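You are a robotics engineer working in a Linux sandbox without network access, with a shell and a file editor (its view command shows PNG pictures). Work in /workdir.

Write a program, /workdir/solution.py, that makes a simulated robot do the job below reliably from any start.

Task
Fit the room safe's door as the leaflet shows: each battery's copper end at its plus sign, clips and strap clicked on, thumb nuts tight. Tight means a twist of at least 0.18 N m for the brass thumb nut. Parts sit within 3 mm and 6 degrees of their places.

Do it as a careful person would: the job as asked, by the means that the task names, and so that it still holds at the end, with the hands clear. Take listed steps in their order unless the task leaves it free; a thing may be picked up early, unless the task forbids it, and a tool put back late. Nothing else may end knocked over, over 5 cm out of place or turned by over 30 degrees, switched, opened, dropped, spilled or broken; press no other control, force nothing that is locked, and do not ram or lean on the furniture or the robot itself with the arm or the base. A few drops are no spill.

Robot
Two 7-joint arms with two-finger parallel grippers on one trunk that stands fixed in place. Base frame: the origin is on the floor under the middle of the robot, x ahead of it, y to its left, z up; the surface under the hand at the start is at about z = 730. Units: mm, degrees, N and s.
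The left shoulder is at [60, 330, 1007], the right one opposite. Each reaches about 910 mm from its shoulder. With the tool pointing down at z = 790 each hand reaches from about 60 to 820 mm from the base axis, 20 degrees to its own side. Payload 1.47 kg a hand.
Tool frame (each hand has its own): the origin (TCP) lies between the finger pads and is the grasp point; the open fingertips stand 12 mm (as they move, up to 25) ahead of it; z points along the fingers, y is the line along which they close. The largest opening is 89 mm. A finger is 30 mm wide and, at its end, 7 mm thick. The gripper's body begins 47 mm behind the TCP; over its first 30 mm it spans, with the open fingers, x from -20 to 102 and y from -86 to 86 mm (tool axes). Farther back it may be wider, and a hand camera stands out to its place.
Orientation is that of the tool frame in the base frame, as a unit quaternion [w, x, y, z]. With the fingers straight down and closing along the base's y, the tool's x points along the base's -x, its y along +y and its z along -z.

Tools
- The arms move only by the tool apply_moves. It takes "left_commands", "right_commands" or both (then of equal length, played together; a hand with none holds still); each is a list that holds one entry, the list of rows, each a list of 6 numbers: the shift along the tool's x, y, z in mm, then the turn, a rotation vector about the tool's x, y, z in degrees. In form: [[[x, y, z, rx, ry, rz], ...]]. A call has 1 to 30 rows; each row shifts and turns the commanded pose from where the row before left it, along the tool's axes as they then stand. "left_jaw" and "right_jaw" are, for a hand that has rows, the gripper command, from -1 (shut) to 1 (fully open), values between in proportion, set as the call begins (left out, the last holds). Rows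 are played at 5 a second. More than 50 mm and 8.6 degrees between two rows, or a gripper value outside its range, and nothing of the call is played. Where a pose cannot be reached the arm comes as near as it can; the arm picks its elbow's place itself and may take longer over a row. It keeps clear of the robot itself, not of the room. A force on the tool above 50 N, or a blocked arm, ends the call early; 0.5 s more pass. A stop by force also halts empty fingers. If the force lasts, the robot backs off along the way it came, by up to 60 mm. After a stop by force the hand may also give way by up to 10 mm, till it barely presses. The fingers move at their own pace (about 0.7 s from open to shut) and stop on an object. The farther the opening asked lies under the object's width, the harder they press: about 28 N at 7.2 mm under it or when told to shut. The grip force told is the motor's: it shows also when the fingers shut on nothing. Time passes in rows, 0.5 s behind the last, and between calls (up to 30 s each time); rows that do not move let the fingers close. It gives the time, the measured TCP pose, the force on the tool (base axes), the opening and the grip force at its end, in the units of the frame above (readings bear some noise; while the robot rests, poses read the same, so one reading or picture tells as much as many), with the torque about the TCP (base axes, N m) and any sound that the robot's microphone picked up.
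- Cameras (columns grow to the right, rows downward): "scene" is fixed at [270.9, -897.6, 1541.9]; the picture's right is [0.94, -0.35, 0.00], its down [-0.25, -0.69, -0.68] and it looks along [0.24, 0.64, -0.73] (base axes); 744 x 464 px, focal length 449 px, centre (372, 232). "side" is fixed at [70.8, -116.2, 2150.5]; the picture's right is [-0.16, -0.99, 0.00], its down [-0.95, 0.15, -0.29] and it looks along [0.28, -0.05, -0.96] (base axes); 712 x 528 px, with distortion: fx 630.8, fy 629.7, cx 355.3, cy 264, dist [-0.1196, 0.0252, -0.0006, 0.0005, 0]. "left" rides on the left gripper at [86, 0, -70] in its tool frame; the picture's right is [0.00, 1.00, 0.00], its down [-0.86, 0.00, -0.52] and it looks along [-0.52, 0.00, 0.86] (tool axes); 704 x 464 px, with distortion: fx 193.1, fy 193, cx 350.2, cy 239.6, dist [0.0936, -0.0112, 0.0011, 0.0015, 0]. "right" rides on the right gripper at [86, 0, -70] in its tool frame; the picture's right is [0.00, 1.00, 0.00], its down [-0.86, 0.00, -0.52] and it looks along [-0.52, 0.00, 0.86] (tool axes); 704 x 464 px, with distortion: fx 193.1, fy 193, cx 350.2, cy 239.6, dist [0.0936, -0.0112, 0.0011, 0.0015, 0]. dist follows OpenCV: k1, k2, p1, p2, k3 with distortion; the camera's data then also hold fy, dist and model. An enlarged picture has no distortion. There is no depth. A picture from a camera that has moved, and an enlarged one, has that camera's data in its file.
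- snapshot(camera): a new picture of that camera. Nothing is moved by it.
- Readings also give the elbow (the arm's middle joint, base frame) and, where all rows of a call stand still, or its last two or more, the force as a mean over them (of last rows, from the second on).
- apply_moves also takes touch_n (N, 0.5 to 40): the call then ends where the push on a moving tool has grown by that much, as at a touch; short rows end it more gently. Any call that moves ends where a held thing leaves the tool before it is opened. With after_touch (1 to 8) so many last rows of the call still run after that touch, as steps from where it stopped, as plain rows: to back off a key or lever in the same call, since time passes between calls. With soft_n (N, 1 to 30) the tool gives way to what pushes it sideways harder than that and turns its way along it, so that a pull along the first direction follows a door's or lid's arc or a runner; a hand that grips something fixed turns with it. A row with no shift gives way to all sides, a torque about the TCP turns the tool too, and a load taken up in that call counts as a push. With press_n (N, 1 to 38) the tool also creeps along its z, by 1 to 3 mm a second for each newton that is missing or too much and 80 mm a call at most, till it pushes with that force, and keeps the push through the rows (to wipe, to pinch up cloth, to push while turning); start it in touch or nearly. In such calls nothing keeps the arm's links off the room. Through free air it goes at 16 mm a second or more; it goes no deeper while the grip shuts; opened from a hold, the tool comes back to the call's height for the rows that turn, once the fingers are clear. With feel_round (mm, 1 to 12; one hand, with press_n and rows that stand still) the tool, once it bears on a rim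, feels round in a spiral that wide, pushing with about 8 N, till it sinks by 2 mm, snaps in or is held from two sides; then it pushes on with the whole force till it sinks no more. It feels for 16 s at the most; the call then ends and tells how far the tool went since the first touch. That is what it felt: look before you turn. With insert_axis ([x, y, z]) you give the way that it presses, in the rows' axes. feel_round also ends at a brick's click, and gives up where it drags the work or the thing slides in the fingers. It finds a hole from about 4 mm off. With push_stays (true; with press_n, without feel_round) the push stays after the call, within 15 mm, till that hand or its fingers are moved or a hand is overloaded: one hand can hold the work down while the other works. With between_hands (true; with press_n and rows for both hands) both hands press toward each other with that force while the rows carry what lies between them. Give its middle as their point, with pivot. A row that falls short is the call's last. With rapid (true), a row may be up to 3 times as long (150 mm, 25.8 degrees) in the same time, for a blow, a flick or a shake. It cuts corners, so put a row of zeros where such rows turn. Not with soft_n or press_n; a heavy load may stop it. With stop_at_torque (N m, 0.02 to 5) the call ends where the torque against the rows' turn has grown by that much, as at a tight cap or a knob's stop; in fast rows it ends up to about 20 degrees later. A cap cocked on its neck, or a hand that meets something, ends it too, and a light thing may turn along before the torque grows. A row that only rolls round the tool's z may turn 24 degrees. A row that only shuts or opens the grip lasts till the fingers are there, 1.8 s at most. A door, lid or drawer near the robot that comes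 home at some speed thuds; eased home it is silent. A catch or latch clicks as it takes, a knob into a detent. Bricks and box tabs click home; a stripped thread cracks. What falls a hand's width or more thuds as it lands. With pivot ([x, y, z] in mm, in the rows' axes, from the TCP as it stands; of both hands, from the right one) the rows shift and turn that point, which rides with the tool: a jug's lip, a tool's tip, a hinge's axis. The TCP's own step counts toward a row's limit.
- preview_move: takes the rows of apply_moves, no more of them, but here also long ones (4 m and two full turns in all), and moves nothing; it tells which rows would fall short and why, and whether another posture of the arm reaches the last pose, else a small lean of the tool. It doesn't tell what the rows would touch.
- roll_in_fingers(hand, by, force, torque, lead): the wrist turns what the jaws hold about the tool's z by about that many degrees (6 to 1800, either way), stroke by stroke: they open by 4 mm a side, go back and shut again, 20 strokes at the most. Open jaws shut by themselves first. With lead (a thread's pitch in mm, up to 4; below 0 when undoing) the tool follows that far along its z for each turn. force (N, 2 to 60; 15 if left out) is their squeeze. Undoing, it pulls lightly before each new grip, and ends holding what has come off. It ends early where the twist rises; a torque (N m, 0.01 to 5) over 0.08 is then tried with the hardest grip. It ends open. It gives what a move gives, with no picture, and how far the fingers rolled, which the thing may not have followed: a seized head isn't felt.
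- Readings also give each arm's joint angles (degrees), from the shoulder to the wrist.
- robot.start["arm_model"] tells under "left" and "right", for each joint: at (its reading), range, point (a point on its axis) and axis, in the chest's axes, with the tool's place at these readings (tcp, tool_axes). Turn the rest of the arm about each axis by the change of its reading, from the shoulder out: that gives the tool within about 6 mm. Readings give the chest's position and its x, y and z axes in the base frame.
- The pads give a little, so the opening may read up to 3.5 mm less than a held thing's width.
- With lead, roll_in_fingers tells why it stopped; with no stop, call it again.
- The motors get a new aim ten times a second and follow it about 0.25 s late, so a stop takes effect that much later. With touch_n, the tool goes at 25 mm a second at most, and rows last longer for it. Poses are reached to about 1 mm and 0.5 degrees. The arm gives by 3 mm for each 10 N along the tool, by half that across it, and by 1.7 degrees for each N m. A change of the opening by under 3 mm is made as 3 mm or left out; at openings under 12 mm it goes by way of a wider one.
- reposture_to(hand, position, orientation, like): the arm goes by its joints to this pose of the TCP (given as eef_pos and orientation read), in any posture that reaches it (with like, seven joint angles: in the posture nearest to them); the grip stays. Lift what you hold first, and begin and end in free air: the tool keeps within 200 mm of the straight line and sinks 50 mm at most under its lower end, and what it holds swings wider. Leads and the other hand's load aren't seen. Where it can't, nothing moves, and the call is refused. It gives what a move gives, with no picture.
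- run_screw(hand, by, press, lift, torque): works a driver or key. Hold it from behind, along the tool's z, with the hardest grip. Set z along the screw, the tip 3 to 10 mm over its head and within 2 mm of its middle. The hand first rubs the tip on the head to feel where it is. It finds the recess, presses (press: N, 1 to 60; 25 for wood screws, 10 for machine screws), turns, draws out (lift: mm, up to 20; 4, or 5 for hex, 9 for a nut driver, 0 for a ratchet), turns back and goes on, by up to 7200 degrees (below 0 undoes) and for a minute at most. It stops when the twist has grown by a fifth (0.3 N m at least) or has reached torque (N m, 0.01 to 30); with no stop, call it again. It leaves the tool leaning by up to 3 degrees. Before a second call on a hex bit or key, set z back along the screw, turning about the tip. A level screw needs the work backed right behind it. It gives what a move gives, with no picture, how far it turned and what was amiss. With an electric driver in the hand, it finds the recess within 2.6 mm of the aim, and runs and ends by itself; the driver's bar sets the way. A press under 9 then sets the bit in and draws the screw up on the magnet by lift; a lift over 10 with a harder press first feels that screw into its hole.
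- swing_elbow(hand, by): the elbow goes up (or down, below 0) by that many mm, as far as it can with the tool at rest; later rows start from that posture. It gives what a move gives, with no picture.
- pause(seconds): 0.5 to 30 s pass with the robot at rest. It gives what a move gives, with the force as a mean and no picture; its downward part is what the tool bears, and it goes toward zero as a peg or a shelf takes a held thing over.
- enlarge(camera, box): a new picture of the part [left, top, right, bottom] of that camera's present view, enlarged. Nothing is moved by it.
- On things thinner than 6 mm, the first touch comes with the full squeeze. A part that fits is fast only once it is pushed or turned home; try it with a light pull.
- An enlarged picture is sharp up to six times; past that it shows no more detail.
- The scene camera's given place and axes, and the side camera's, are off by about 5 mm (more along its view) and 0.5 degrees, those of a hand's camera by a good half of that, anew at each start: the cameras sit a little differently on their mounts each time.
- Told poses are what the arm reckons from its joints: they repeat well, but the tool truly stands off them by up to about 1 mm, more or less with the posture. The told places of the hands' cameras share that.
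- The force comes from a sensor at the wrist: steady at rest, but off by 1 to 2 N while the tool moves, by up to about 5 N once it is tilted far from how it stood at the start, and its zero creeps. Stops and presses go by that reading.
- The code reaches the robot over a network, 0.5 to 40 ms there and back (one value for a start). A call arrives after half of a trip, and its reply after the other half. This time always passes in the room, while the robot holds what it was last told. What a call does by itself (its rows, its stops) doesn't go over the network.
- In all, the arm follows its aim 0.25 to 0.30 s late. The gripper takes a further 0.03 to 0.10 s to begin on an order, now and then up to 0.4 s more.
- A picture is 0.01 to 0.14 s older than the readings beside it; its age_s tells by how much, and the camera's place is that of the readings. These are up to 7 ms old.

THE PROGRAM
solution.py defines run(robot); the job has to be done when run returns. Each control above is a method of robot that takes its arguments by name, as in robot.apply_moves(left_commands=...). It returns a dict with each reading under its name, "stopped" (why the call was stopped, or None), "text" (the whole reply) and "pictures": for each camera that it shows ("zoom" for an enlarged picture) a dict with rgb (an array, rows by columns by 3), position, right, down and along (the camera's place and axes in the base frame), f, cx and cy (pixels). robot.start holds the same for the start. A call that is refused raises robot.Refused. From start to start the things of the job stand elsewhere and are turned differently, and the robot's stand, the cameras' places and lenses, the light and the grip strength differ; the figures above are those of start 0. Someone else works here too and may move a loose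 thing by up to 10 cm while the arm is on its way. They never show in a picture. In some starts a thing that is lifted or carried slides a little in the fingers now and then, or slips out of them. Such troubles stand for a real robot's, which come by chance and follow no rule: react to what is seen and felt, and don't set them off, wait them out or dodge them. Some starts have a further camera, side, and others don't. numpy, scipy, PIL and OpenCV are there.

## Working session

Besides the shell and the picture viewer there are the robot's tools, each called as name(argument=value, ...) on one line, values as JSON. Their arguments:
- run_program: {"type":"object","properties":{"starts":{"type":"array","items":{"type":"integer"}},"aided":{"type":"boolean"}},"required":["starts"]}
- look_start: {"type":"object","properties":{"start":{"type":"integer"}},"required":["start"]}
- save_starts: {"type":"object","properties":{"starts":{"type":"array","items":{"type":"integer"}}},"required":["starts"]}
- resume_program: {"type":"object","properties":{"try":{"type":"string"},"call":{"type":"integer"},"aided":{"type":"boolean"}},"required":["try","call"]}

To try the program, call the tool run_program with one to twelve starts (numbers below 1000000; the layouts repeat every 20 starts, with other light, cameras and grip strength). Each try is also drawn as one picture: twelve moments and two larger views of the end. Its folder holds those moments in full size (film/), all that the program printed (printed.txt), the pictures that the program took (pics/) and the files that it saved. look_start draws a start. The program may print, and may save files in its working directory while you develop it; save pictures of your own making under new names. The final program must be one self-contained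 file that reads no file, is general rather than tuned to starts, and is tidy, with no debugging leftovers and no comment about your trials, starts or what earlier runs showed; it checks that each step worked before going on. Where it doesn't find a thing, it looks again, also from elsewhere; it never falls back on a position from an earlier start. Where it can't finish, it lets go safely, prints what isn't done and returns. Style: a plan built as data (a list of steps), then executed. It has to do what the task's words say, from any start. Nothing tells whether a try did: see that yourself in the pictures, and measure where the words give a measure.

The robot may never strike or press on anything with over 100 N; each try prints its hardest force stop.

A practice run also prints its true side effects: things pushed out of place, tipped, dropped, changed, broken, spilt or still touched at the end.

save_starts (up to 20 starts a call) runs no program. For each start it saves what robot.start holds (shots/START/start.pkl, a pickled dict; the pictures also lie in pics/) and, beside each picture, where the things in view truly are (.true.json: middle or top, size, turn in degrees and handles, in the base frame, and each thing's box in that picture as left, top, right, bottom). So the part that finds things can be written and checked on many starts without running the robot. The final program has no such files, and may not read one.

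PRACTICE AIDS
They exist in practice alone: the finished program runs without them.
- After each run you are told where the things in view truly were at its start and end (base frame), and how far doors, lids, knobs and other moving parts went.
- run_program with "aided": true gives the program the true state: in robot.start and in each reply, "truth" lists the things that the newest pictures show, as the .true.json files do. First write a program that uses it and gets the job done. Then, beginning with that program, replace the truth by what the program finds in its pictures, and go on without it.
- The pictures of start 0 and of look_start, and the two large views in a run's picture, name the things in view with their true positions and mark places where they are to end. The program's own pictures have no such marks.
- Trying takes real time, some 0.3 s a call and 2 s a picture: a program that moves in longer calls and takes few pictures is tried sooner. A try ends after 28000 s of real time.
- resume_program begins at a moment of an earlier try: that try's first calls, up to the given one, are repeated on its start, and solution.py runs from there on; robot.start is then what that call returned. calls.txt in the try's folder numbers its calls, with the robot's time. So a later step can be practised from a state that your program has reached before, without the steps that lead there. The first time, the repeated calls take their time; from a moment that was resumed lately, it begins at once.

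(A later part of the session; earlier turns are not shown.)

run_program(starts=[80,81,82,83,84,85,86,87])

```text
start 80: the program ran to its end; ended at 1395 s after 623 calls; force stops 0; side effects: none; picture: runs/026_start80/film.png
truly, at the start (base frame, mm): safe door middle [603.0, -200.0, 750.0], turned 95.0 degrees; locking bar middle [407.0, -270.0, 745.0], turned -63.0 degrees; locking bar middle [434.0, -426.0, 745.0], turned 65.0 degrees; yoke middle [809.0, -483.0, 738.0], turned -15.0 degrees; large gear middle [415.0, 87.0, 738.0], turned -26.0 degrees; small gear middle [510.0, 1.0, 738.0], turned 5.0 degrees; worm motor middle [435.0, 175.0, 740.0], turned -50.0 degrees; circuit board middle [524.0, 225.0, 739.0], turned 68.0 degrees; key barrel middle [452.0, -67.0, 743.0], turned 34.0 degrees; double-a battery middle [604.0, 15.0, 743.0], turned -87.0 degrees; double-a battery middle [637.0, 17.0, 743.0], turned -87.0 degrees; double-a battery middle [508.0, 101.0, 737.0], turned -3.0 degrees; double-a battery middle [745.0, 127.0, 737.0], turned -19.0 degrees; gear bridge middle [587.0, -561.0, 738.0], turned 67.0 degrees; guide clip middle [436.0, -540.0, 737.0], turned 1.0 degrees; guide clip middle [523.0, -659.0, 737.0], turned -106.0 degrees
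truly, at the end (base frame, mm): safe door middle [596.0, -202.0, 750.0], turned 95.0 degrees; locking bar middle [538.0, -88.0, 754.0], turned 95.0 degrees; locking bar middle [632.0, -77.0, 754.0], turned 95.0 degrees; yoke middle [588.0, -124.0, 765.0], turned 97.0 degrees; large gear middle [589.0, -177.0, 745.0], turned -76.0 degrees; small gear middle [626.0, -174.0, 745.0], turned -4.0 degrees; worm motor middle [563.0, -209.0, 745.0], turned 95.0 degrees; circuit board middle [649.0, -226.0, 750.0], turned 95.0 degrees; key barrel middle [528.0, -255.0, 748.0], turned 5.0 degrees; double-a battery middle [595.0, -307.0, 744.0], turned -85.0 degrees; double-a battery middle [617.0, -305.0, 744.0], turned 95.0 degrees; double-a battery middle [573.0, -309.0, 744.0], turned 96.0 degrees; double-a battery middle [639.0, -302.0, 744.0], turned -85.0 degrees; gear bridge middle [593.0, -177.0, 765.0], turned 95.0 degrees; guide clip middle [536.0, -78.0, 755.0], turned 95.0 degrees; guide clip middle [632.0, -70.0, 755.0], turned 95.0 degrees
second locking bar: the locking bar has slid in the fingers
motor: the motor doesn't go in
battery 3: the fingers didn't close on the battery
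second thumb nut: the right hand has met something
The safe's door is fitted.

start 81: the program ran to its end; ended at 832 s after 363 calls; force stops 0; side effects: none; picture: runs/026_start81/film.png
truly, at the start (base frame, mm): safe door middle [437.0, -167.0, 750.0], turned -177.0 degrees; locking bar middle [319.0, -688.0, 745.0], turned 151.0 degrees; locking bar middle [412.0, -310.0, 745.0], turned -174.0 degrees; yoke middle [491.0, -545.0, 738.0], turned 50.0 degrees; large gear middle [318.0, 123.0, 738.0], turned 152.0 degrees; small gear middle [414.0, 108.0, 738.0], turned 50.0 degrees; worm motor middle [350.0, 232.0, 740.0], turned 110.0 degrees; circuit board middle [476.0, 238.0, 739.0], turned 91.0 degrees; key barrel middle [388.0, 160.0, 743.0], turned 73.0 degrees; double-a battery middle [354.0, -7.0, 737.0], turned -84.0 degrees; double-a battery middle [413.0, 30.0, 737.0], turned 141.0 degrees; double-a battery middle [662.0, 67.0, 737.0], turned -63.0 degrees; double-a battery middle [503.0, -22.0, 737.0], turned -33.0 degrees; gear bridge middle [529.0, -380.0, 738.0], turned -89.0 degrees; guide clip middle [334.0, -499.0, 737.0], turned 119.0 degrees; guide clip middle [484.0, -646.0, 737.0], turned -97.0 degrees
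truly, at the end (base frame, mm): safe door middle [436.0, -167.0, 750.0], turned -177.0 degrees; locking bar middle [315.0, -125.0, 754.0], turned -177.0 degrees; locking bar middle [320.0, -221.0, 754.0], turned -177.0 degrees; yoke middle [360.0, -171.0, 765.0], turned -177.0 degrees; large gear middle [411.0, -172.0, 745.0], turned 114.0 degrees; small gear middle [409.0, -135.0, 745.0], turned 13.0 degrees; worm motor middle [442.0, -201.0, 745.0], turned -177.0 degrees; circuit board middle [461.0, -115.0, 750.0], turned -177.0 degrees; key barrel middle [486.0, -236.0, 748.0], turned 12.0 degrees; double-a battery middle [540.0, -151.0, 744.0], turned -177.0 degrees; double-a battery middle [542.0, -194.0, 744.0], turned -177.0 degrees; double-a battery middle [539.0, -128.0, 744.0], turned 3.0 degrees; double-a battery middle [542.0, -172.0, 744.0], turned 3.0 degrees; gear bridge middle [411.0, -168.0, 765.0], turned 3.0 degrees; guide clip middle [310.0, -221.0, 755.0], turned -177.0 degrees; guide clip middle [305.0, -125.0, 755.0], turned 3.0 degrees
motor: the motor isn't where it was
The safe's door is fitted.

start 82: the program ran to its end; ended at 873 s after 382 calls; force stops 0; side effects: none; picture: runs/026_start82/film.png
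truly, at the start (base frame, mm): safe door middle [468.0, -217.0, 750.0], turned -99.0 degrees; locking bar middle [477.0, -497.0, 745.0], turned -70.0 degrees; locking bar middle [411.0, -502.0, 745.0], turned -107.0 degrees; yoke middle [735.0, -559.0, 738.0], turned 151.0 degrees; large gear middle [368.0, 243.0, 738.0], turned 5.0 degrees; small gear middle [372.0, -8.0, 738.0], turned 152.0 degrees; worm motor middle [668.0, -118.0, 740.0], turned 82.0 degrees; circuit board middle [451.0, 211.0, 739.0], turned 13.0 degrees; key barrel middle [395.0, 86.0, 743.0], turned -55.0 degrees; double-a battery middle [561.0, 118.0, 737.0], turned -163.0 degrees; double-a battery middle [449.0, 32.0, 737.0], turned 0.0 degrees; double-a battery middle [589.0, 53.0, 743.0], turned -90.0 degrees; double-a battery middle [631.0, -35.0, 737.0], turned 8.0 degrees; gear bridge middle [537.0, -533.0, 738.0], turned -3.0 degrees; guide clip middle [339.0, -564.0, 737.0], turned -174.0 degrees; guide clip middle [449.0, -598.0, 737.0], turned 49.0 degrees
truly, at the end (base frame, mm): safe door middle [467.0, -217.0, 750.0], turned -99.0 degrees; locking bar middle [496.0, -342.0, 754.0], turned -99.0 degrees; locking bar middle [401.0, -327.0, 754.0], turned -99.0 degrees; yoke middle [455.0, -294.0, 765.0], turned 81.0 degrees; large gear middle [467.0, -243.0, 745.0], turned -39.0 degrees; small gear middle [431.0, -237.0, 745.0], turned 115.0 degrees; worm motor middle [501.0, -219.0, 745.0], turned -99.0 degrees; circuit board middle [423.0, -182.0, 750.0], turned -99.0 degrees; key barrel middle [545.0, -182.0, 748.0], turned -99.0 degrees; double-a battery middle [473.0, -112.0, 744.0], turned -99.0 degrees; double-a battery middle [516.0, -118.0, 744.0], turned -99.0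 degrees; double-a battery middle [451.0, -109.0, 744.0], turned 81.0 degrees; double-a battery middle [495.0, -115.0, 744.0], turned 81.0 degrees; gear bridge middle [463.0, -242.0, 765.0], turned 81.0 degrees; guide clip middle [495.0, -351.0, 755.0], turned -99.0 degrees; guide clip middle [400.0, -336.0, 755.0], turned 81.0 degrees
second locking bar: the locking bar has slid in the fingers
The safe's door is fitted.

start 83: the program ran to its end; ended at 909 s after 391 calls; force stops 0; side effects: none; picture: runs/026_start83/film.png
truly, at the start (base frame, mm): safe door middle [443.0, -259.0, 750.0], turned -90.0 degrees; locking bar middle [315.0, -515.0, 745.0], turned -64.0 degrees; locking bar middle [453.0, -740.0, 745.0], turned -70.0 degrees; yoke middle [444.0, -513.0, 738.0], turned 179.0 degrees; large gear middle [290.0, -128.0, 738.0], turned 75.0 degrees; small gear middle [573.0, -221.0, 738.0], turned 91.0 degrees; worm motor middle [292.0, -198.0, 740.0], turned -7.0 degrees; circuit board middle [392.0, 111.0, 739.0], turned -55.0 degrees; key barrel middle [395.0, -27.0, 743.0], turned -13.0 degrees; double-a battery middle [476.0, 9.0, 743.0], turned -92.0 degrees; double-a battery middle [509.0, 8.0, 743.0], turned -92.0 degrees; double-a battery middle [592.0, -78.0, 737.0], turned 63.0 degrees; double-a battery middle [645.0, 25.0, 737.0], turned -105.0 degrees; gear bridge middle [623.0, -676.0, 738.0], turned 67.0 degrees; guide clip middle [292.0, -603.0, 737.0], turned 80.0 degrees; guide clip middle [354.0, -635.0, 737.0], turned 14.0 degrees
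truly, at the end (base frame, mm): safe door middle [443.0, -260.0, 750.0], turned -90.0 degrees; locking bar middle [395.0, -379.0, 754.0], turned -90.0 degrees; locking bar middle [491.0, -380.0, 754.0], turned -90.0 degrees; yoke middle [443.0, -338.0, 765.0], turned -90.0 degrees; large gear middle [447.0, -286.0, 745.0], turned 47.0 degrees; small gear middle [410.0, -286.0, 745.0], turned 100.0 degrees; worm motor middle [478.0, -257.0, 745.0], turned -90.0 degrees; circuit board middle [393.0, -231.0, 750.0], turned -90.0 degrees; key barrel middle [515.0, -214.0, 748.0], turned -43.0 degrees; double-a battery middle [410.0, -155.0, 744.0], turned 90.0 degrees; double-a battery middle [454.0, -155.0, 744.0], turned 90.0 degrees; double-a battery middle [432.0, -155.0, 744.0], turned -90.0 degrees; double-a battery middle [476.0, -155.0, 744.0], turned -90.0 degrees; gear bridge middle [443.0, -286.0, 765.0], turned 90.0 degrees; guide clip middle [491.0, -389.0, 755.0], turned 90.0 degrees; guide clip middle [395.0, -389.0, 755.0], turned -90.0 degrees
battery 3: the fingers didn't close on the battery
The safe's door is fitted.

start 84: the program ran to its end; ended at 852 s after 370 calls; force stops 0; side effects: none; picture: runs/026_start84/film.png
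truly, at the start (base frame, mm): safe door middle [478.0, -225.0, 750.0], turned -84.0 degrees; locking bar middle [407.0, -493.0, 745.0], turned -168.0 degrees; locking bar middle [598.0, -569.0, 745.0], turned 118.0 degrees; yoke middle [439.0, -644.0, 738.0], turned -96.0 degrees; large gear middle [461.0, 44.0, 738.0], turned -77.0 degrees; small gear middle [336.0, -91.0, 738.0], turned -78.0 degrees; worm motor middle [659.0, 179.0, 740.0], turned 109.0 degrees; circuit board middle [369.0, 114.0, 739.0], turned -78.0 degrees; key barrel middle [444.0, 236.0, 743.0], turned -45.0 degrees; double-a battery middle [529.0, 74.0, 743.0], turned -97.0 degrees; double-a battery middle [459.0, -18.0, 737.0], turned -156.0 degrees; double-a battery middle [624.0, -23.0, 737.0], turned 20.0 degrees; double-a battery middle [721.0, 48.0, 737.0], turned 16.0 degrees; gear bridge middle [647.0, -175.0, 738.0], turned -11.0 degrees; guide clip middle [479.0, -549.0, 737.0], turned -56.0 degrees; guide clip middle [551.0, -487.0, 737.0], turned -105.0 degrees
truly, at the end (base frame, mm): safe door middle [478.0, -225.0, 750.0], turned -84.0 degrees; locking bar middle [537.0, -339.0, 754.0], turned -84.0 degrees; locking bar middle [441.0, -347.0, 754.0], turned -85.0 degrees; yoke middle [485.0, -302.0, 765.0], turned -84.0 degrees; large gear middle [484.0, -249.0, 745.0], turned -102.0 degrees; small gear middle [447.0, -253.0, 745.0], turned -135.0 degrees; worm motor middle [511.0, -217.0, 745.0], turned -84.0 degrees; circuit board middle [425.0, -201.0, 750.0], turned -84.0 degrees; key barrel middle [545.0, -171.0, 748.0], turned -100.0 degrees; double-a battery middle [456.0, -121.0, 744.0], turned -85.0 degrees; double-a battery middle [479.0, -119.0, 744.0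], turned 95.0 degrees; double-a battery middle [501.0, -117.0, 744.0], turned -85.0 degrees; double-a battery middle [434.0, -124.0, 744.0], turned 96.0 degrees; gear bridge middle [480.0, -249.0, 765.0], turned -85.0 degrees; guide clip middle [538.0, -348.0, 755.0], turned -85.0 degrees; guide clip middle [442.0, -357.0, 755.0], turned -85.0 degrees
battery 2: the battery isn't where it was
The safe's door is fitted.

start 85: the program ran to its end; ended at 828 s after 375 calls; force stops 0; side effects: none; picture: runs/026_start85/film.png
truly, at the start (base frame, mm): safe door middle [443.0, -283.0, 750.0], turned 106.0 degrees; locking bar middle [701.0, -540.0, 745.0], turned -20.0 degrees; locking bar middle [373.0, -558.0, 745.0], turned 73.0 degrees; yoke middle [473.0, -606.0, 738.0], turned 39.0 degrees; large gear middle [630.0, -257.0, 738.0], turned 1.0 degrees; small gear middle [735.0, 1.0, 738.0], turned -24.0 degrees; worm motor middle [397.0, 201.0, 740.0], turned -15.0 degrees; circuit board middle [546.0, 163.0, 739.0], turned -91.0 degrees; key barrel middle [421.0, -9.0, 743.0], turned 89.0 degrees; double-a battery middle [466.0, -75.0, 737.0], turned -180.0 degrees; double-a battery middle [504.0, 11.0, 743.0], turned -98.0 degrees; double-a battery middle [623.0, -117.0, 737.0], turned 13.0 degrees; double-a battery middle [633.0, 0.0, 737.0], turned -105.0 degrees; gear bridge middle [560.0, -578.0, 738.0], turned -1.0 degrees; guide clip middle [352.0, -652.0, 737.0], turned -149.0 degrees; guide clip middle [438.0, -707.0, 737.0], turned 136.0 degrees
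truly, at the end (base frame, mm): safe door middle [443.0, -283.0, 750.0], turned 106.0 degrees; locking bar middle [364.0, -181.0, 754.0], turned 106.0 degrees; locking bar middle [457.0, -155.0, 754.0], turned 106.0 degrees; yoke middle [422.0, -209.0, 765.0], turned 106.0 degrees; large gear middle [432.0, -260.0, 745.0], turned 11.0 degrees; small gear middle [467.0, -249.0, 745.0], turned 32.0 degrees; worm motor middle [411.0, -295.0, 745.0], turned 106.0 degrees; circuit board middle [499.0, -296.0, 750.0], turned 106.0 degrees; key barrel middle [386.0, -347.0, 748.0], turned 45.0 degrees; double-a battery middle [439.0, -392.0, 744.0], turned 106.0 degrees; double-a battery middle [503.0, -374.0, 744.0], turned -74.0 degrees; double-a battery middle [481.0, -380.0, 744.0], turned 106.0 degrees; double-a battery middle [460.0, -386.0, 744.0], turned -74.0 degrees; gear bridge middle [435.0, -258.0, 765.0], turned 106.0 degrees; guide clip middle [454.0, -146.0, 755.0], turned -74.0 degrees; guide clip middle [361.0, -173.0, 755.0], turned -74.0 degrees
The safe's door is fitted.

start 86: the program ran to its end; ended at 1003 s after 420 calls; force stops 0; side effects: none; picture: runs/026_start86/film.png
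truly, at the start (base frame, mm): safe door middle [393.0, -159.0, 750.0], turned -90.0 degrees; locking bar middle [238.0, -215.0, 745.0], turned 88.0 degrees; locking bar middle [547.0, -524.0, 745.0], turned -79.0 degrees; yoke middle [300.0, -428.0, 738.0], turned -163.0 degrees; large gear middle [247.0, -29.0, 738.0], turned 110.0 degrees; small gear middle [342.0, 118.0, 738.0], turned -16.0 degrees; worm motor middle [364.0, 239.0, 740.0], turned -171.0 degrees; circuit board middle [272.0, 248.0, 739.0], turned -115.0 degrees; key barrel middle [229.0, -114.0, 743.0], turned -126.0 degrees; double-a battery middle [259.0, 151.0, 737.0], turned -134.0 degrees; double-a battery middle [499.0, 51.0, 737.0], turned -7.0 degrees; double-a battery middle [635.0, 141.0, 737.0], turned 89.0 degrees; double-a battery middle [543.0, -1.0, 737.0], turned 55.0 degrees; gear bridge middle [395.0, -469.0, 738.0], turned 2.0 degrees; guide clip middle [326.0, -534.0, 737.0], turned -28.0 degrees; guide clip middle [353.0, -604.0, 737.0], turned 179.0 degrees
truly, at the end (base frame, mm): safe door middle [393.0, -160.0, 750.0], turned -90.0 degrees; locking bar middle [345.0, -278.0, 754.0], turned -90.0 degrees; locking bar middle [441.0, -279.0, 754.0], turned -90.0 degrees; yoke middle [393.0, -237.0, 765.0], turned -90.0 degrees; large gear middle [397.0, -185.0, 745.0], turned 73.0 degrees; small gear middle [360.0, -185.0, 745.0], turned -44.0 degrees; worm motor middle [427.0, -156.0, 745.0], turned -90.0 degrees; circuit board middle [343.0, -132.0, 750.0], turned -90.0 degrees; key barrel middle [465.0, -114.0, 748.0], turned -150.0 degrees; double-a battery middle [427.0, -55.0, 744.0], turned -90.0 degrees; double-a battery middle [360.0, -55.0, 744.0], turned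 90.0 degrees; double-a battery middle [404.0, -56.0, 744.0], turned 90.0 degrees; double-a battery middle [383.0, -55.0, 744.0], turned -90.0 degrees; gear bridge middle [393.0, -185.0, 765.0], turned 90.0 degrees; guide clip middle [440.0, -289.0, 755.0], turned 90.0 degrees; guide clip middle [344.0, -288.0, 755.0], turned -90.0 degrees
second locking bar: the fingers didn't close on the locking bar
second locking bar: the fingers didn't close on the locking bar
second locking bar: the fingers didn't close on the locking bar
The safe's door is fitted.

start 87: the program ran to its end; ended at 907 s after 406 calls; force stops 0; side effects: none; picture: runs/026_start87/film.png
truly, at the start (base frame, mm): safe door middle [440.0, -299.0, 750.0], turned 89.0 degrees; locking bar middle [363.0, -571.0, 745.0], turned -45.0 degrees; locking bar middle [319.0, -767.0, 745.0], turned -57.0 degrees; yoke middle [272.0, -412.0, 738.0], turned -5.0 degrees; large gear middle [342.0, -62.0, 738.0], turned -39.0 degrees; small gear middle [500.0, 110.0, 738.0], turned 113.0 degrees; worm motor middle [745.0, -15.0, 740.0], turned 50.0 degrees; circuit board middle [395.0, 67.0, 739.0], turned 27.0 degrees; key barrel middle [304.0, -280.0, 743.0], turned -101.0 degrees; double-a battery middle [409.0, -71.0, 737.0], turned 95.0 degrees; double-a battery middle [507.0, -24.0, 743.0], turned -101.0 degrees; double-a battery middle [502.0, -101.0, 737.0], turned -167.0 degrees; double-a battery middle [594.0, -105.0, 737.0], turned -1.0 degrees; gear bridge middle [443.0, -597.0, 738.0], turned 2.0 degrees; guide clip middle [283.0, -575.0, 737.0], turned -144.0 degrees; guide clip middle [545.0, -717.0, 737.0], turned 108.0 degrees
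truly, at the end (base frame, mm): safe door middle [440.0, -299.0, 750.0], turned 89.0 degrees; locking bar middle [491.0, -182.0, 754.0], turned 89.0 degrees; locking bar middle [395.0, -179.0, 754.0], turned 88.0 degrees; yoke middle [442.0, -222.0, 765.0], turned 88.0 degrees; large gear middle [437.0, -273.0, 745.0], turned -96.0 degrees; small gear middle [474.0, -274.0, 745.0], turned 62.0 degrees; worm motor middle [406.0, -302.0, 745.0], turned 89.0 degrees; circuit board middle [489.0, -328.0, 750.0], turned 89.0 degrees; key barrel middle [367.0, -344.0, 748.0], turned -107.0 degrees; double-a battery middle [404.0, -403.0, 744.0], turned 89.0 degrees; double-a battery middle [448.0, -403.0, 744.0], turned 89.0 degrees; double-a battery middle [426.0, -403.0, 744.0], turned -91.0 degrees; double-a battery middle [470.0, -404.0, 744.0], turned -91.0 degrees; gear bridge middle [440.0, -273.0, 765.0], turned 89.0 degrees; guide clip middle [491.0, -172.0, 755.0], turned -91.0 degrees; guide clip middle [395.0, -169.0, 755.0], turned -92.0 degrees
battery 4: the right arm didn't get there (stopped in row 6 (right hand): the held thing left the tool; the commanded pose is now the measured one)
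The safe's door is fitted.
```

```bash
cd /workdir; ls runs/026_start80 runs/026_start80/film; ls runs/026_start80/pics | wc -l; head -c 1500 runs/026_start80/calls.txt; cat runs/026_start80/printed.txt
```

```text
runs/026_start80:
calls.txt
film
film.png
pics
printed.txt
solution.py

runs/026_start80/film:
00_0s.png
01_23s.png
02_90s.png
03_118s.png
04_216s.png
05_270s.png
06_377s.png
07_524s.png
08_726s.png
09_922s.png
10_1288s.png
11_1395s.png
354
1 0.8 s apply_moves
2 4.4 s reposture_to
3 5.6 s apply_moves
4 9.3 s reposture_to
5 11.7 s apply_moves
6 12.4 s apply_moves
7 13.6 s apply_moves
8 13.6 s enlarge
9 14.8 s apply_moves
10 14.8 s enlarge
11 16.0 s apply_moves
12 16.1 s enlarge
13 17.5 s apply_moves
14 17.5 s enlarge
15 18.3 s apply_moves
16 21.0 s apply_moves
17 23.1 s apply_moves
18 23.9 s apply_moves
19 25.0 s apply_moves
20 25.0 s enlarge
21 26.2 s apply_moves
22 26.3 s enlarge
23 27.5 s apply_moves
24 27.5 s enlarge
25 29.2 s apply_moves
26 29.2 s enlarge
27 31.6 s apply_moves
28 31.6 s enlarge
29 33.0 s apply_moves
30 33.0 s enlarge
31 65.5 s apply_moves
32 65.5 s enlarge
33 68.1 s apply_moves
34 68.1 s enlarge
35 69.3 s apply_moves
36 71.1 s apply_moves
37 72.4 s apply_moves
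38 72.4 s enlarge
39 77.4 s apply_moves
40 77.4 s enlarge
41 78.8 s apply_moves
42 78.8 s enlarge
43 79.8 s apply_moves
44 83.2 s apply_moves
45 85.2 s apply_moves
46 86.4 s apply_moves
47 86.4 s enlarge
48 90.0 s apply_moves
49 90.0 s enlarge
50 92.0 s apply_moves
51 93.7 s apply_moves
52 94.8 s apply_moves
53 94.9 s enlarge
54 98.5 s apply_moves
55 98.5 s enlarge
56 99.7 s apply_moves
57 99.7 s enlarge
58 100.7 s apply_moves
59 103.5 s apply_moves
60 105.0 s apply_moves
61 105.9 s apply_moves
62 107.6 s apply_moves
63 109.2 s apply_moves
64 110.1 s apply_moves
65 111.6 s apply_moves
66 113.2 s apply_moves
67 114.2 s apply_moves
68 115.9 s apply_moves
69 117.5 s apply_moves
70 118.5 s apply_moves
71 120.0 s apply_moves
72 121.4 s applsecond locking bar: the locking bar has slid in the fingers
motor: the motor doesn't go in
battery 3: the fingers didn't close on the battery
second thumb nut: the right hand has met something
The safe's door is fitted.
```

View /workdir/runs/026_start80/film.png

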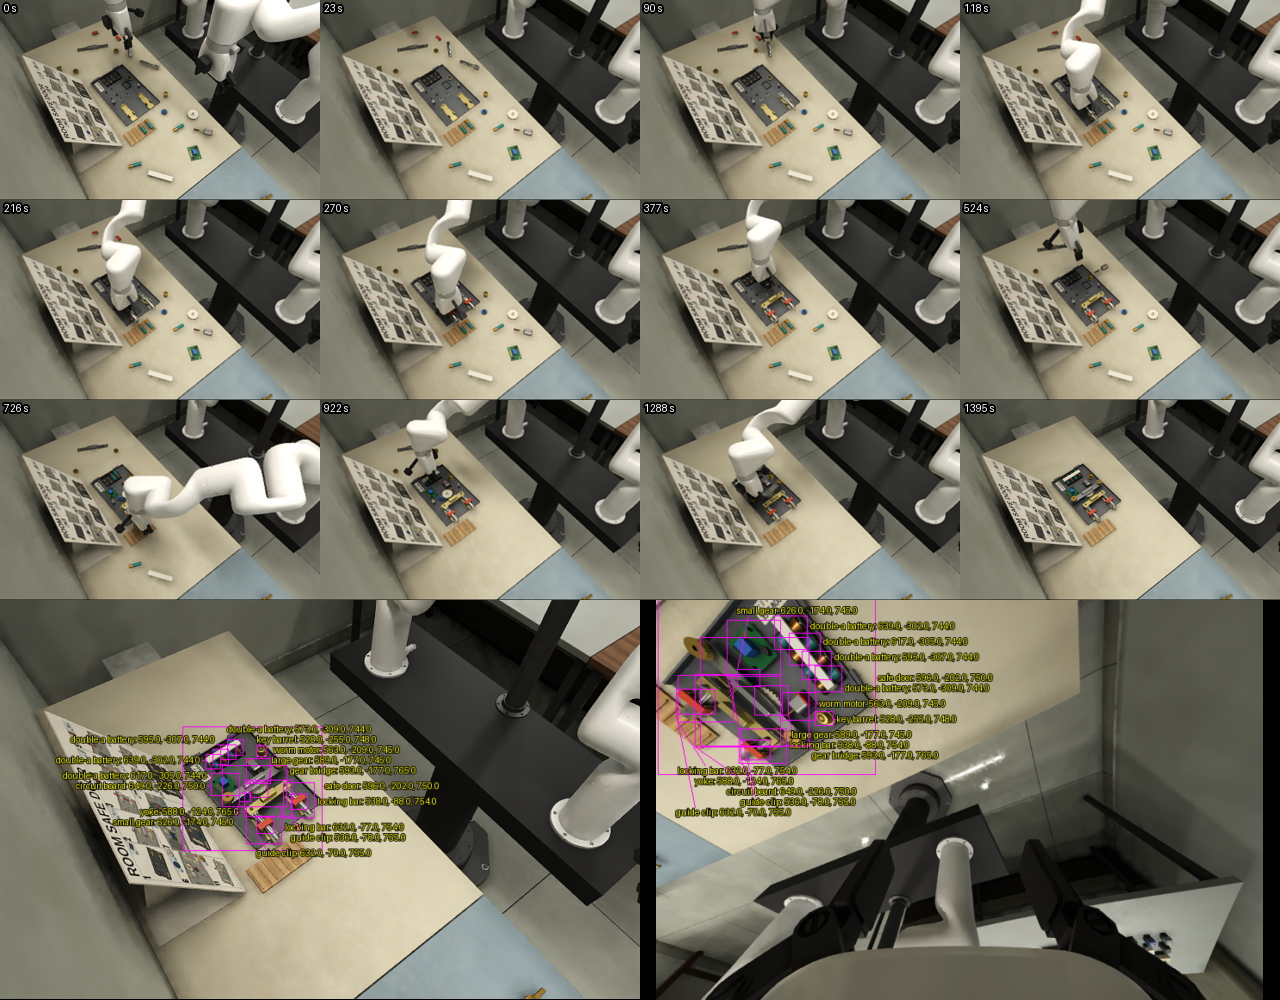

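```bash
cd /workdir && ls runs/026_start80/pics | grep png | tr '\n' ' '; echo; awk '{print}' runs/026_start80/calls.txt | sed -n '540,623p' | tr '\n' ';'; cat runs/026_start80/pics/$(ls runs/026_start80/pics | grep json | tail -1); cat mont.py
```

```text
000_left.png 000_right.png 000_scene.png 000_side.png 010_zoom.png 012_zoom.png 014_zoom.png 017_zoom.png 024_zoom.png 026_zoom.png 028_zoom.png 031_zoom.png 033_zoom.png 035_zoom.png 038_zoom.png 040_zoom.png 045_zoom.png 048_zoom.png 050_zoom.png 056_zoom.png 059_zoom.png 063_zoom.png 066_zoom.png 068_zoom.png 090_zoom.png 093_zoom.png 101_zoom.png 104_zoom.png 107_zoom.png 109_zoom.png 111_zoom.png 114_zoom.png 118_zoom.png 120_zoom.png 122_zoom.png 128_zoom.png 130_zoom.png 132_zoom.png 134_zoom.png 139_zoom.png 141_zoom.png 143_zoom.png 153_zoom.png 156_zoom.png 160_zoom.png 162_zoom.png 164_zoom.png 174_zoom.png 177_zoom.png 181_zoom.png 183_zoom.png 185_zoom.png 191_zoom.png 193_zoom.png 197_zoom.png 199_zoom.png 201_zoom.png 206_zoom.png 209_zoom.png 213_zoom.png 215_zoom.png 217_zoom.png 236_zoom.png 238_zoom.png 259_zoom.png 266_zoom.png 268_zoom.png 271_zoom.png 273_zoom.png 275_zoom.png 281_zoom.png 283_zoom.png 288_zoom.png 290_zoom.png 292_zoom.png 294_zoom.png 297_zoom.png 299_zoom.png 301_zoom.png 304_zoom.png 306_zoom.png 308_zoom.png 310_zoom.png 313_zoom.png 317_zoom.png 319_zoom.png 321_zoom.png 326_zoom.png 328_zoom.png 330_zoom.png 332_zoom.png 336_zoom.png 339_zoom.png 341_zoom.png 346_zoom.png 348_zoom.png 352_zoom.png 354_zoom.png 356_zoom.png 361_zoom.png 367_zoom.png 371_zoom.png 373_zoom.png 383_zoom.png 388_zoom.png 390_zoom.png 392_zoom.png 397_zoom.png 399_zoom.png 403_zoom.png 405_zoom.png 407_zoom.png 413_zoom.png 416_zoom.png 420_zoom.png 423_zoom.png 425_zoom.png 431_zoom.png 436_zoom.png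 444_zoom.png 446_zoom.png 448_zoom.png 450_zoom.png 452_zoom.png 458_zoom.png 462_zoom.png 465_zoom.png 467_zoom.png 472_zoom.png 474_zoom.png 476_zoom.png 481_zoom.png 485_zoom.png 487_zoom.png 497_zoom.png 501_zoom.png 503_zoom.png 505_zoom.png 510_zoom.png 516_zoom.png 520_zoom.png 522_zoom.png 532_zoom.png 536_zoom.png 538_zoom.png 540_zoom.png 550_zoom.png 553_zoom.png 557_zoom.png 559_zoom.png 561_zoom.png 574_zoom.png 576_zoom.png 585_zoom.png 587_zoom.png 592_zoom.png 594_zoom.png 596_zoom.png 607_zoom.png 609_zoom.png 613_zoom.png 615_zoom.png 617_zoom.png 632_zoom.png 634_zoom.png 637_zoom.png 639_zoom.png 641_zoom.png 643_zoom.png 647_zoom.png 650_zoom.png 652_zoom.png 654_zoom.png 665_zoom.png 667_zoom.png 669_zoom.png 671_zoom.png 
540 965.4 s apply_moves;541 965.4 s enlarge;542 967.8 s apply_moves;543 967.8 s enlarge;544 968.8 s apply_moves;545 970.5 s apply_moves;546 971.5 s apply_moves;547 971.5 s enlarge;548 974.1 s apply_moves;549 974.1 s enlarge;550 975.0 s apply_moves;551 975.0 s enlarge;552 975.9 s apply_moves;553 977.7 s apply_moves;554 1039.7 s roll_in_fingers;555 1109.2 s roll_in_fingers;556 1129.3 s roll_in_fingers;557 1130.1 s apply_moves;558 1130.8 s apply_moves;559 1132.0 s apply_moves;560 1132.0 s enlarge;561 1134.6 s apply_moves;562 1134.6 s enlarge;563 1136.2 s apply_moves;564 1138.7 s apply_moves;565 1139.7 s apply_moves;566 1139.7 s enlarge;567 1143.5 s apply_moves;568 1143.5 s enlarge;569 1145.2 s apply_moves;570 1145.2 s enlarge;571 1146.2 s apply_moves;572 1147.7 s apply_moves;573 1149.0 s apply_moves;574 1150.0 s apply_moves;575 1151.4 s apply_moves;576 1152.8 s apply_moves;577 1153.7 s apply_moves;578 1155.2 s apply_moves;579 1156.5 s apply_moves;580 1157.5 s apply_moves;581 1159.2 s apply_moves;582 1160.2 s apply_moves;583 1161.4 s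 apply_moves;584 1163.3 s apply_moves;585 1163.3 s enlarge;586 1165.9 s apply_moves;587 1165.9 s enlarge;588 1178.9 s apply_moves;589 1178.9 s enlarge;590 1181.1 s apply_moves;591 1181.2 s enlarge;592 1184.8 s apply_moves;593 1184.8 s enlarge;594 1214.0 s apply_moves;595 1214.0 s enlarge;596 1214.9 s apply_moves;597 1217.4 s apply_moves;598 1218.6 s apply_moves;599 1218.6 s enlarge;600 1220.6 s apply_moves;601 1221.5 s apply_moves;602 1221.6 s enlarge;603 1222.6 s apply_moves;604 1222.7 s enlarge;605 1223.6 s apply_moves;606 1223.6 s enlarge;607 1224.5 s apply_moves;608 1226.1 s apply_moves;609 1288.3 s roll_in_fingers;610 1347.8 s roll_in_fingers;611 1379.7 s roll_in_fingers;612 1380.6 s apply_moves;613 1381.3 s apply_moves;614 1382.5 s apply_moves;615 1382.5 s enlarge;616 1384.1 s apply_moves;617 1384.1 s enlarge;618 1385.5 s apply_moves;619 1385.5 s enlarge;620 1390.5 s apply_moves;621 1390.6 s enlarge;622 1391.9 s apply_moves;623 1394.8 s apply_moves;{"position": [660.2, -154.5, 928.5], "right": [0.4978, -0.8673, 0.0001], "down": [-0.7408, -0.4252, 0.5201], "along": [-0.451, -0.259, -0.8541], "f": 977.0, "cx": 350.9, "cy": 590.6, "age_s": 0.05}import sys,cv2,numpy as np
# mont.py out cols scale files...
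out=sys.argv[1]; cols=int(sys.argv[2]); sc=float(sys.argv[3]); fs=sys.argv[4:]
rot=False
if fs[0]=='rot': rot=True; fs=fs[1:]
ims=[]
for f in fs:
    im=cv2.imread(f)
    if rot: im=im[::-1,::-1].copy()
    im=cv2.resize(im,None,fx=sc,fy=sc,interpolation=cv2.INTER_AREA if sc<1 else cv2.INTER_CUBIC)
    cv2.putText(im,'/'.join(f.split('/')[-2:])[:-4],(3,14),0,0.45,(0,255,255),1); ims.append(im)
H=max(i.shape[0] for i in ims); W=max(i.shape[1] for i in ims)
rows=(len(ims)+cols-1)//cols
M=np.zeros((rows*H,cols*W,3),np.uint8)
for k,im in enumerate(ims): M[k//cols*H:k//cols*H+im.shape[0],k%cols*W:k%cols*W+im.shape[1]]=im
cv2.imwrite(out,M)
```

```bash
cd /workdir && P=runs/026_start80/pics; python mont.py tmp/m.png 4 0.55 $P/{607,609,613,615,617,632,634,637,639,641,643,647,650,652,654,665}_zoom.png
```

```text
(no output)
```

View /workdir/tmp/m.png

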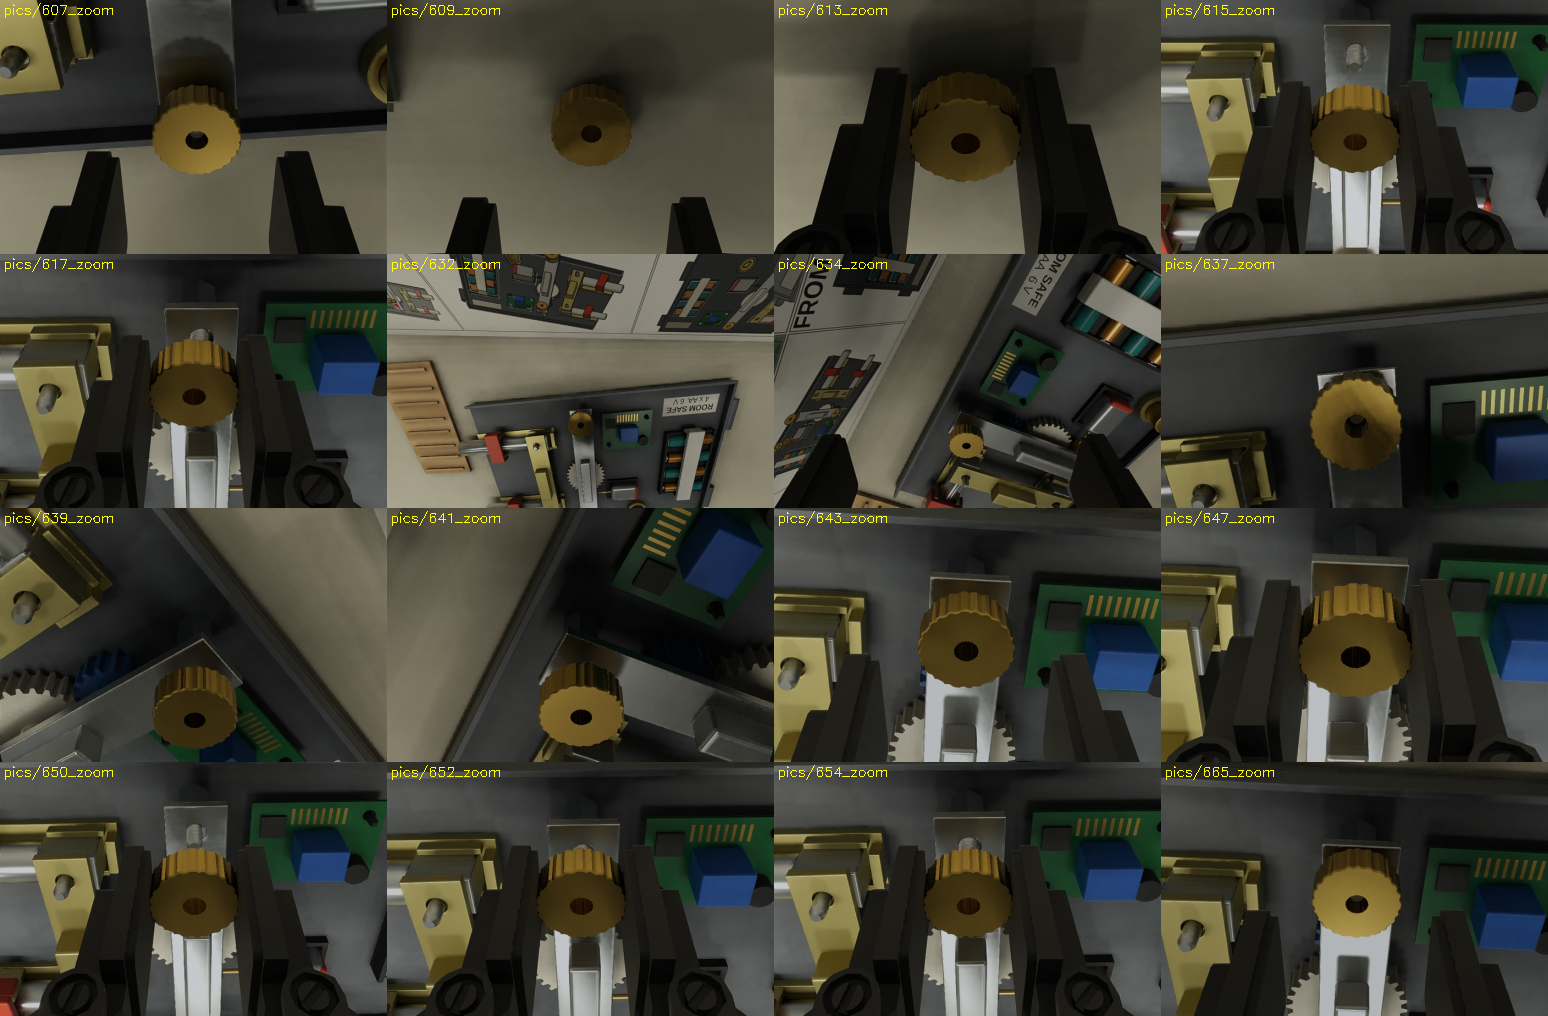

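```bash
cd /workdir && P=runs/026_start80/pics; python mont.py tmp/m.png 4 0.55 $P/{206,209,213,215,217,236,238,259,266,268,271,273,275,281,283,288,290,292,294,297}_zoom.png; ls runs/026_start86/pics | grep png | head -60 | tr '\n' ' '
```

```text
000_left.png 000_right.png 000_scene.png 000_side.png 010_zoom.png 012_zoom.png 014_zoom.png 017_zoom.png 024_zoom.png 026_zoom.png 028_zoom.png 031_zoom.png 033_zoom.png 036_zoom.png 039_zoom.png 041_zoom.png 046_zoom.png 049_zoom.png 051_zoom.png 057_zoom.png 060_zoom.png 069_zoom.png 072_zoom.png 075_zoom.png 077_zoom.png 079_zoom.png 082_zoom.png 091_zoom.png 093_zoom.png 096_zoom.png 098_zoom.png 100_zoom.png 103_zoom.png 115_zoom.png 117_zoom.png 122_zoom.png 124_zoom.png 126_zoom.png 128_zoom.png 131_zoom.png 133_zoom.png 136_zoom.png 138_zoom.png 140_zoom.png 143_zoom.png 147_zoom.png 149_zoom.png 151_zoom.png 158_zoom.png 160_zoom.png 162_zoom.png 164_zoom.png 168_zoom.png 170_zoom.png 173_zoom.png 182_zoom.png 184_zoom.png 189_zoom.png 191_zoom.png 193_zoom.png 
```

View /workdir/tmp/m.png

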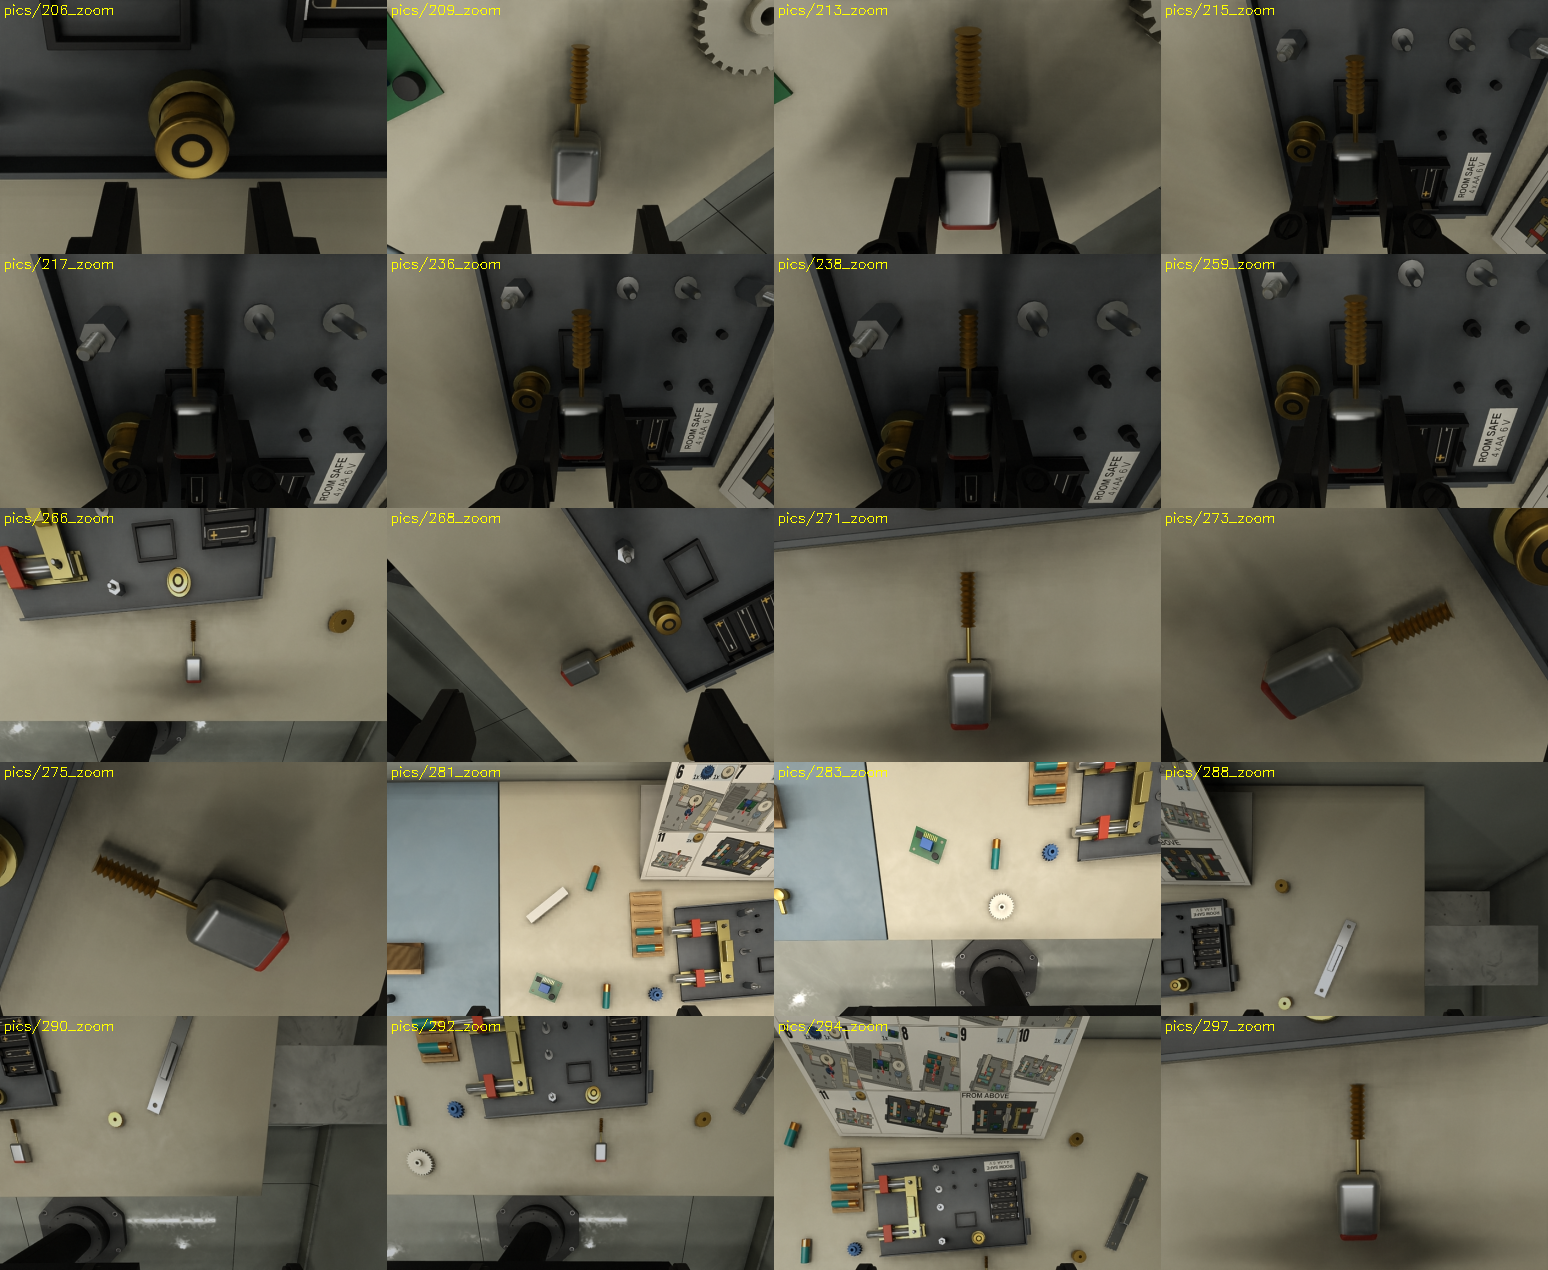

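```bash
cd /workdir && P=runs/026_start86/pics; python mont.py tmp/m.png 4 0.55 $P/{057,060,069,072,075,077,079,082,091,093,096,098,100,103,115,117,122,124,133,136,143,147,149,151}_zoom.png; sed -n '48,125p' runs/026_start86/calls.txt | tr '\n' ';'
```

```text
48 92.8 s apply_moves;49 92.8 s enlarge;50 94.1 s apply_moves;51 95.3 s apply_moves;52 96.3 s apply_moves;53 97.3 s apply_moves;54 98.7 s apply_moves;55 99.8 s apply_moves;56 102.6 s apply_moves;57 102.6 s enlarge;58 104.9 s apply_moves;59 105.0 s enlarge;60 125.7 s apply_moves;61 125.8 s enlarge;62 129.4 s apply_moves;63 129.5 s enlarge;64 131.7 s apply_moves;65 131.8 s enlarge;66 166.8 s apply_moves;67 166.8 s enlarge;68 168.3 s apply_moves;69 169.3 s apply_moves;70 170.5 s apply_moves;71 171.4 s apply_moves;72 172.8 s apply_moves;73 173.8 s apply_moves;74 178.0 s apply_moves;75 178.1 s enlarge;76 180.3 s apply_moves;77 180.4 s enlarge;78 201.0 s apply_moves;79 201.0 s enlarge;80 204.7 s apply_moves;81 204.7 s enlarge;82 206.9 s apply_moves;83 207.0 s enlarge;84 242.0 s apply_moves;85 242.0 s enlarge;86 243.2 s apply_moves;87 244.8 s apply_moves;88 245.8 s apply_moves;89 246.7 s apply_moves;90 248.1 s apply_moves;91 248.9 s apply_moves;92 250.5 s apply_moves;93 252.8 s apply_moves;94 255.2 s apply_moves;95 255.9 s apply_moves;96 256.0 s enlarge;97 257.4 s apply_moves;98 257.4 s enlarge;99 258.3 s apply_moves;100 260.3 s apply_moves;101 262.3 s apply_moves;102 263.0 s apply_moves;103 263.1 s enlarge;104 264.5 s apply_moves;105 264.6 s enlarge;106 266.8 s apply_moves;107 266.8 s enlarge;108 268.3 s apply_moves;109 268.3 s enlarge;110 275.2 s apply_moves;111 275.2 s enlarge;112 277.5 s apply_moves;113 277.5 s enlarge;114 297.8 s apply_moves;115 297.8 s enlarge;116 301.4 s apply_moves;117 301.5 s enlarge;118 303.7 s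 apply_moves;119 303.8 s enlarge;120 334.6 s apply_moves;121 334.6 s enlarge;122 335.8 s apply_moves;123 337.6 s apply_moves;124 338.8 s apply_moves;125 338.8 s enlarge;
```

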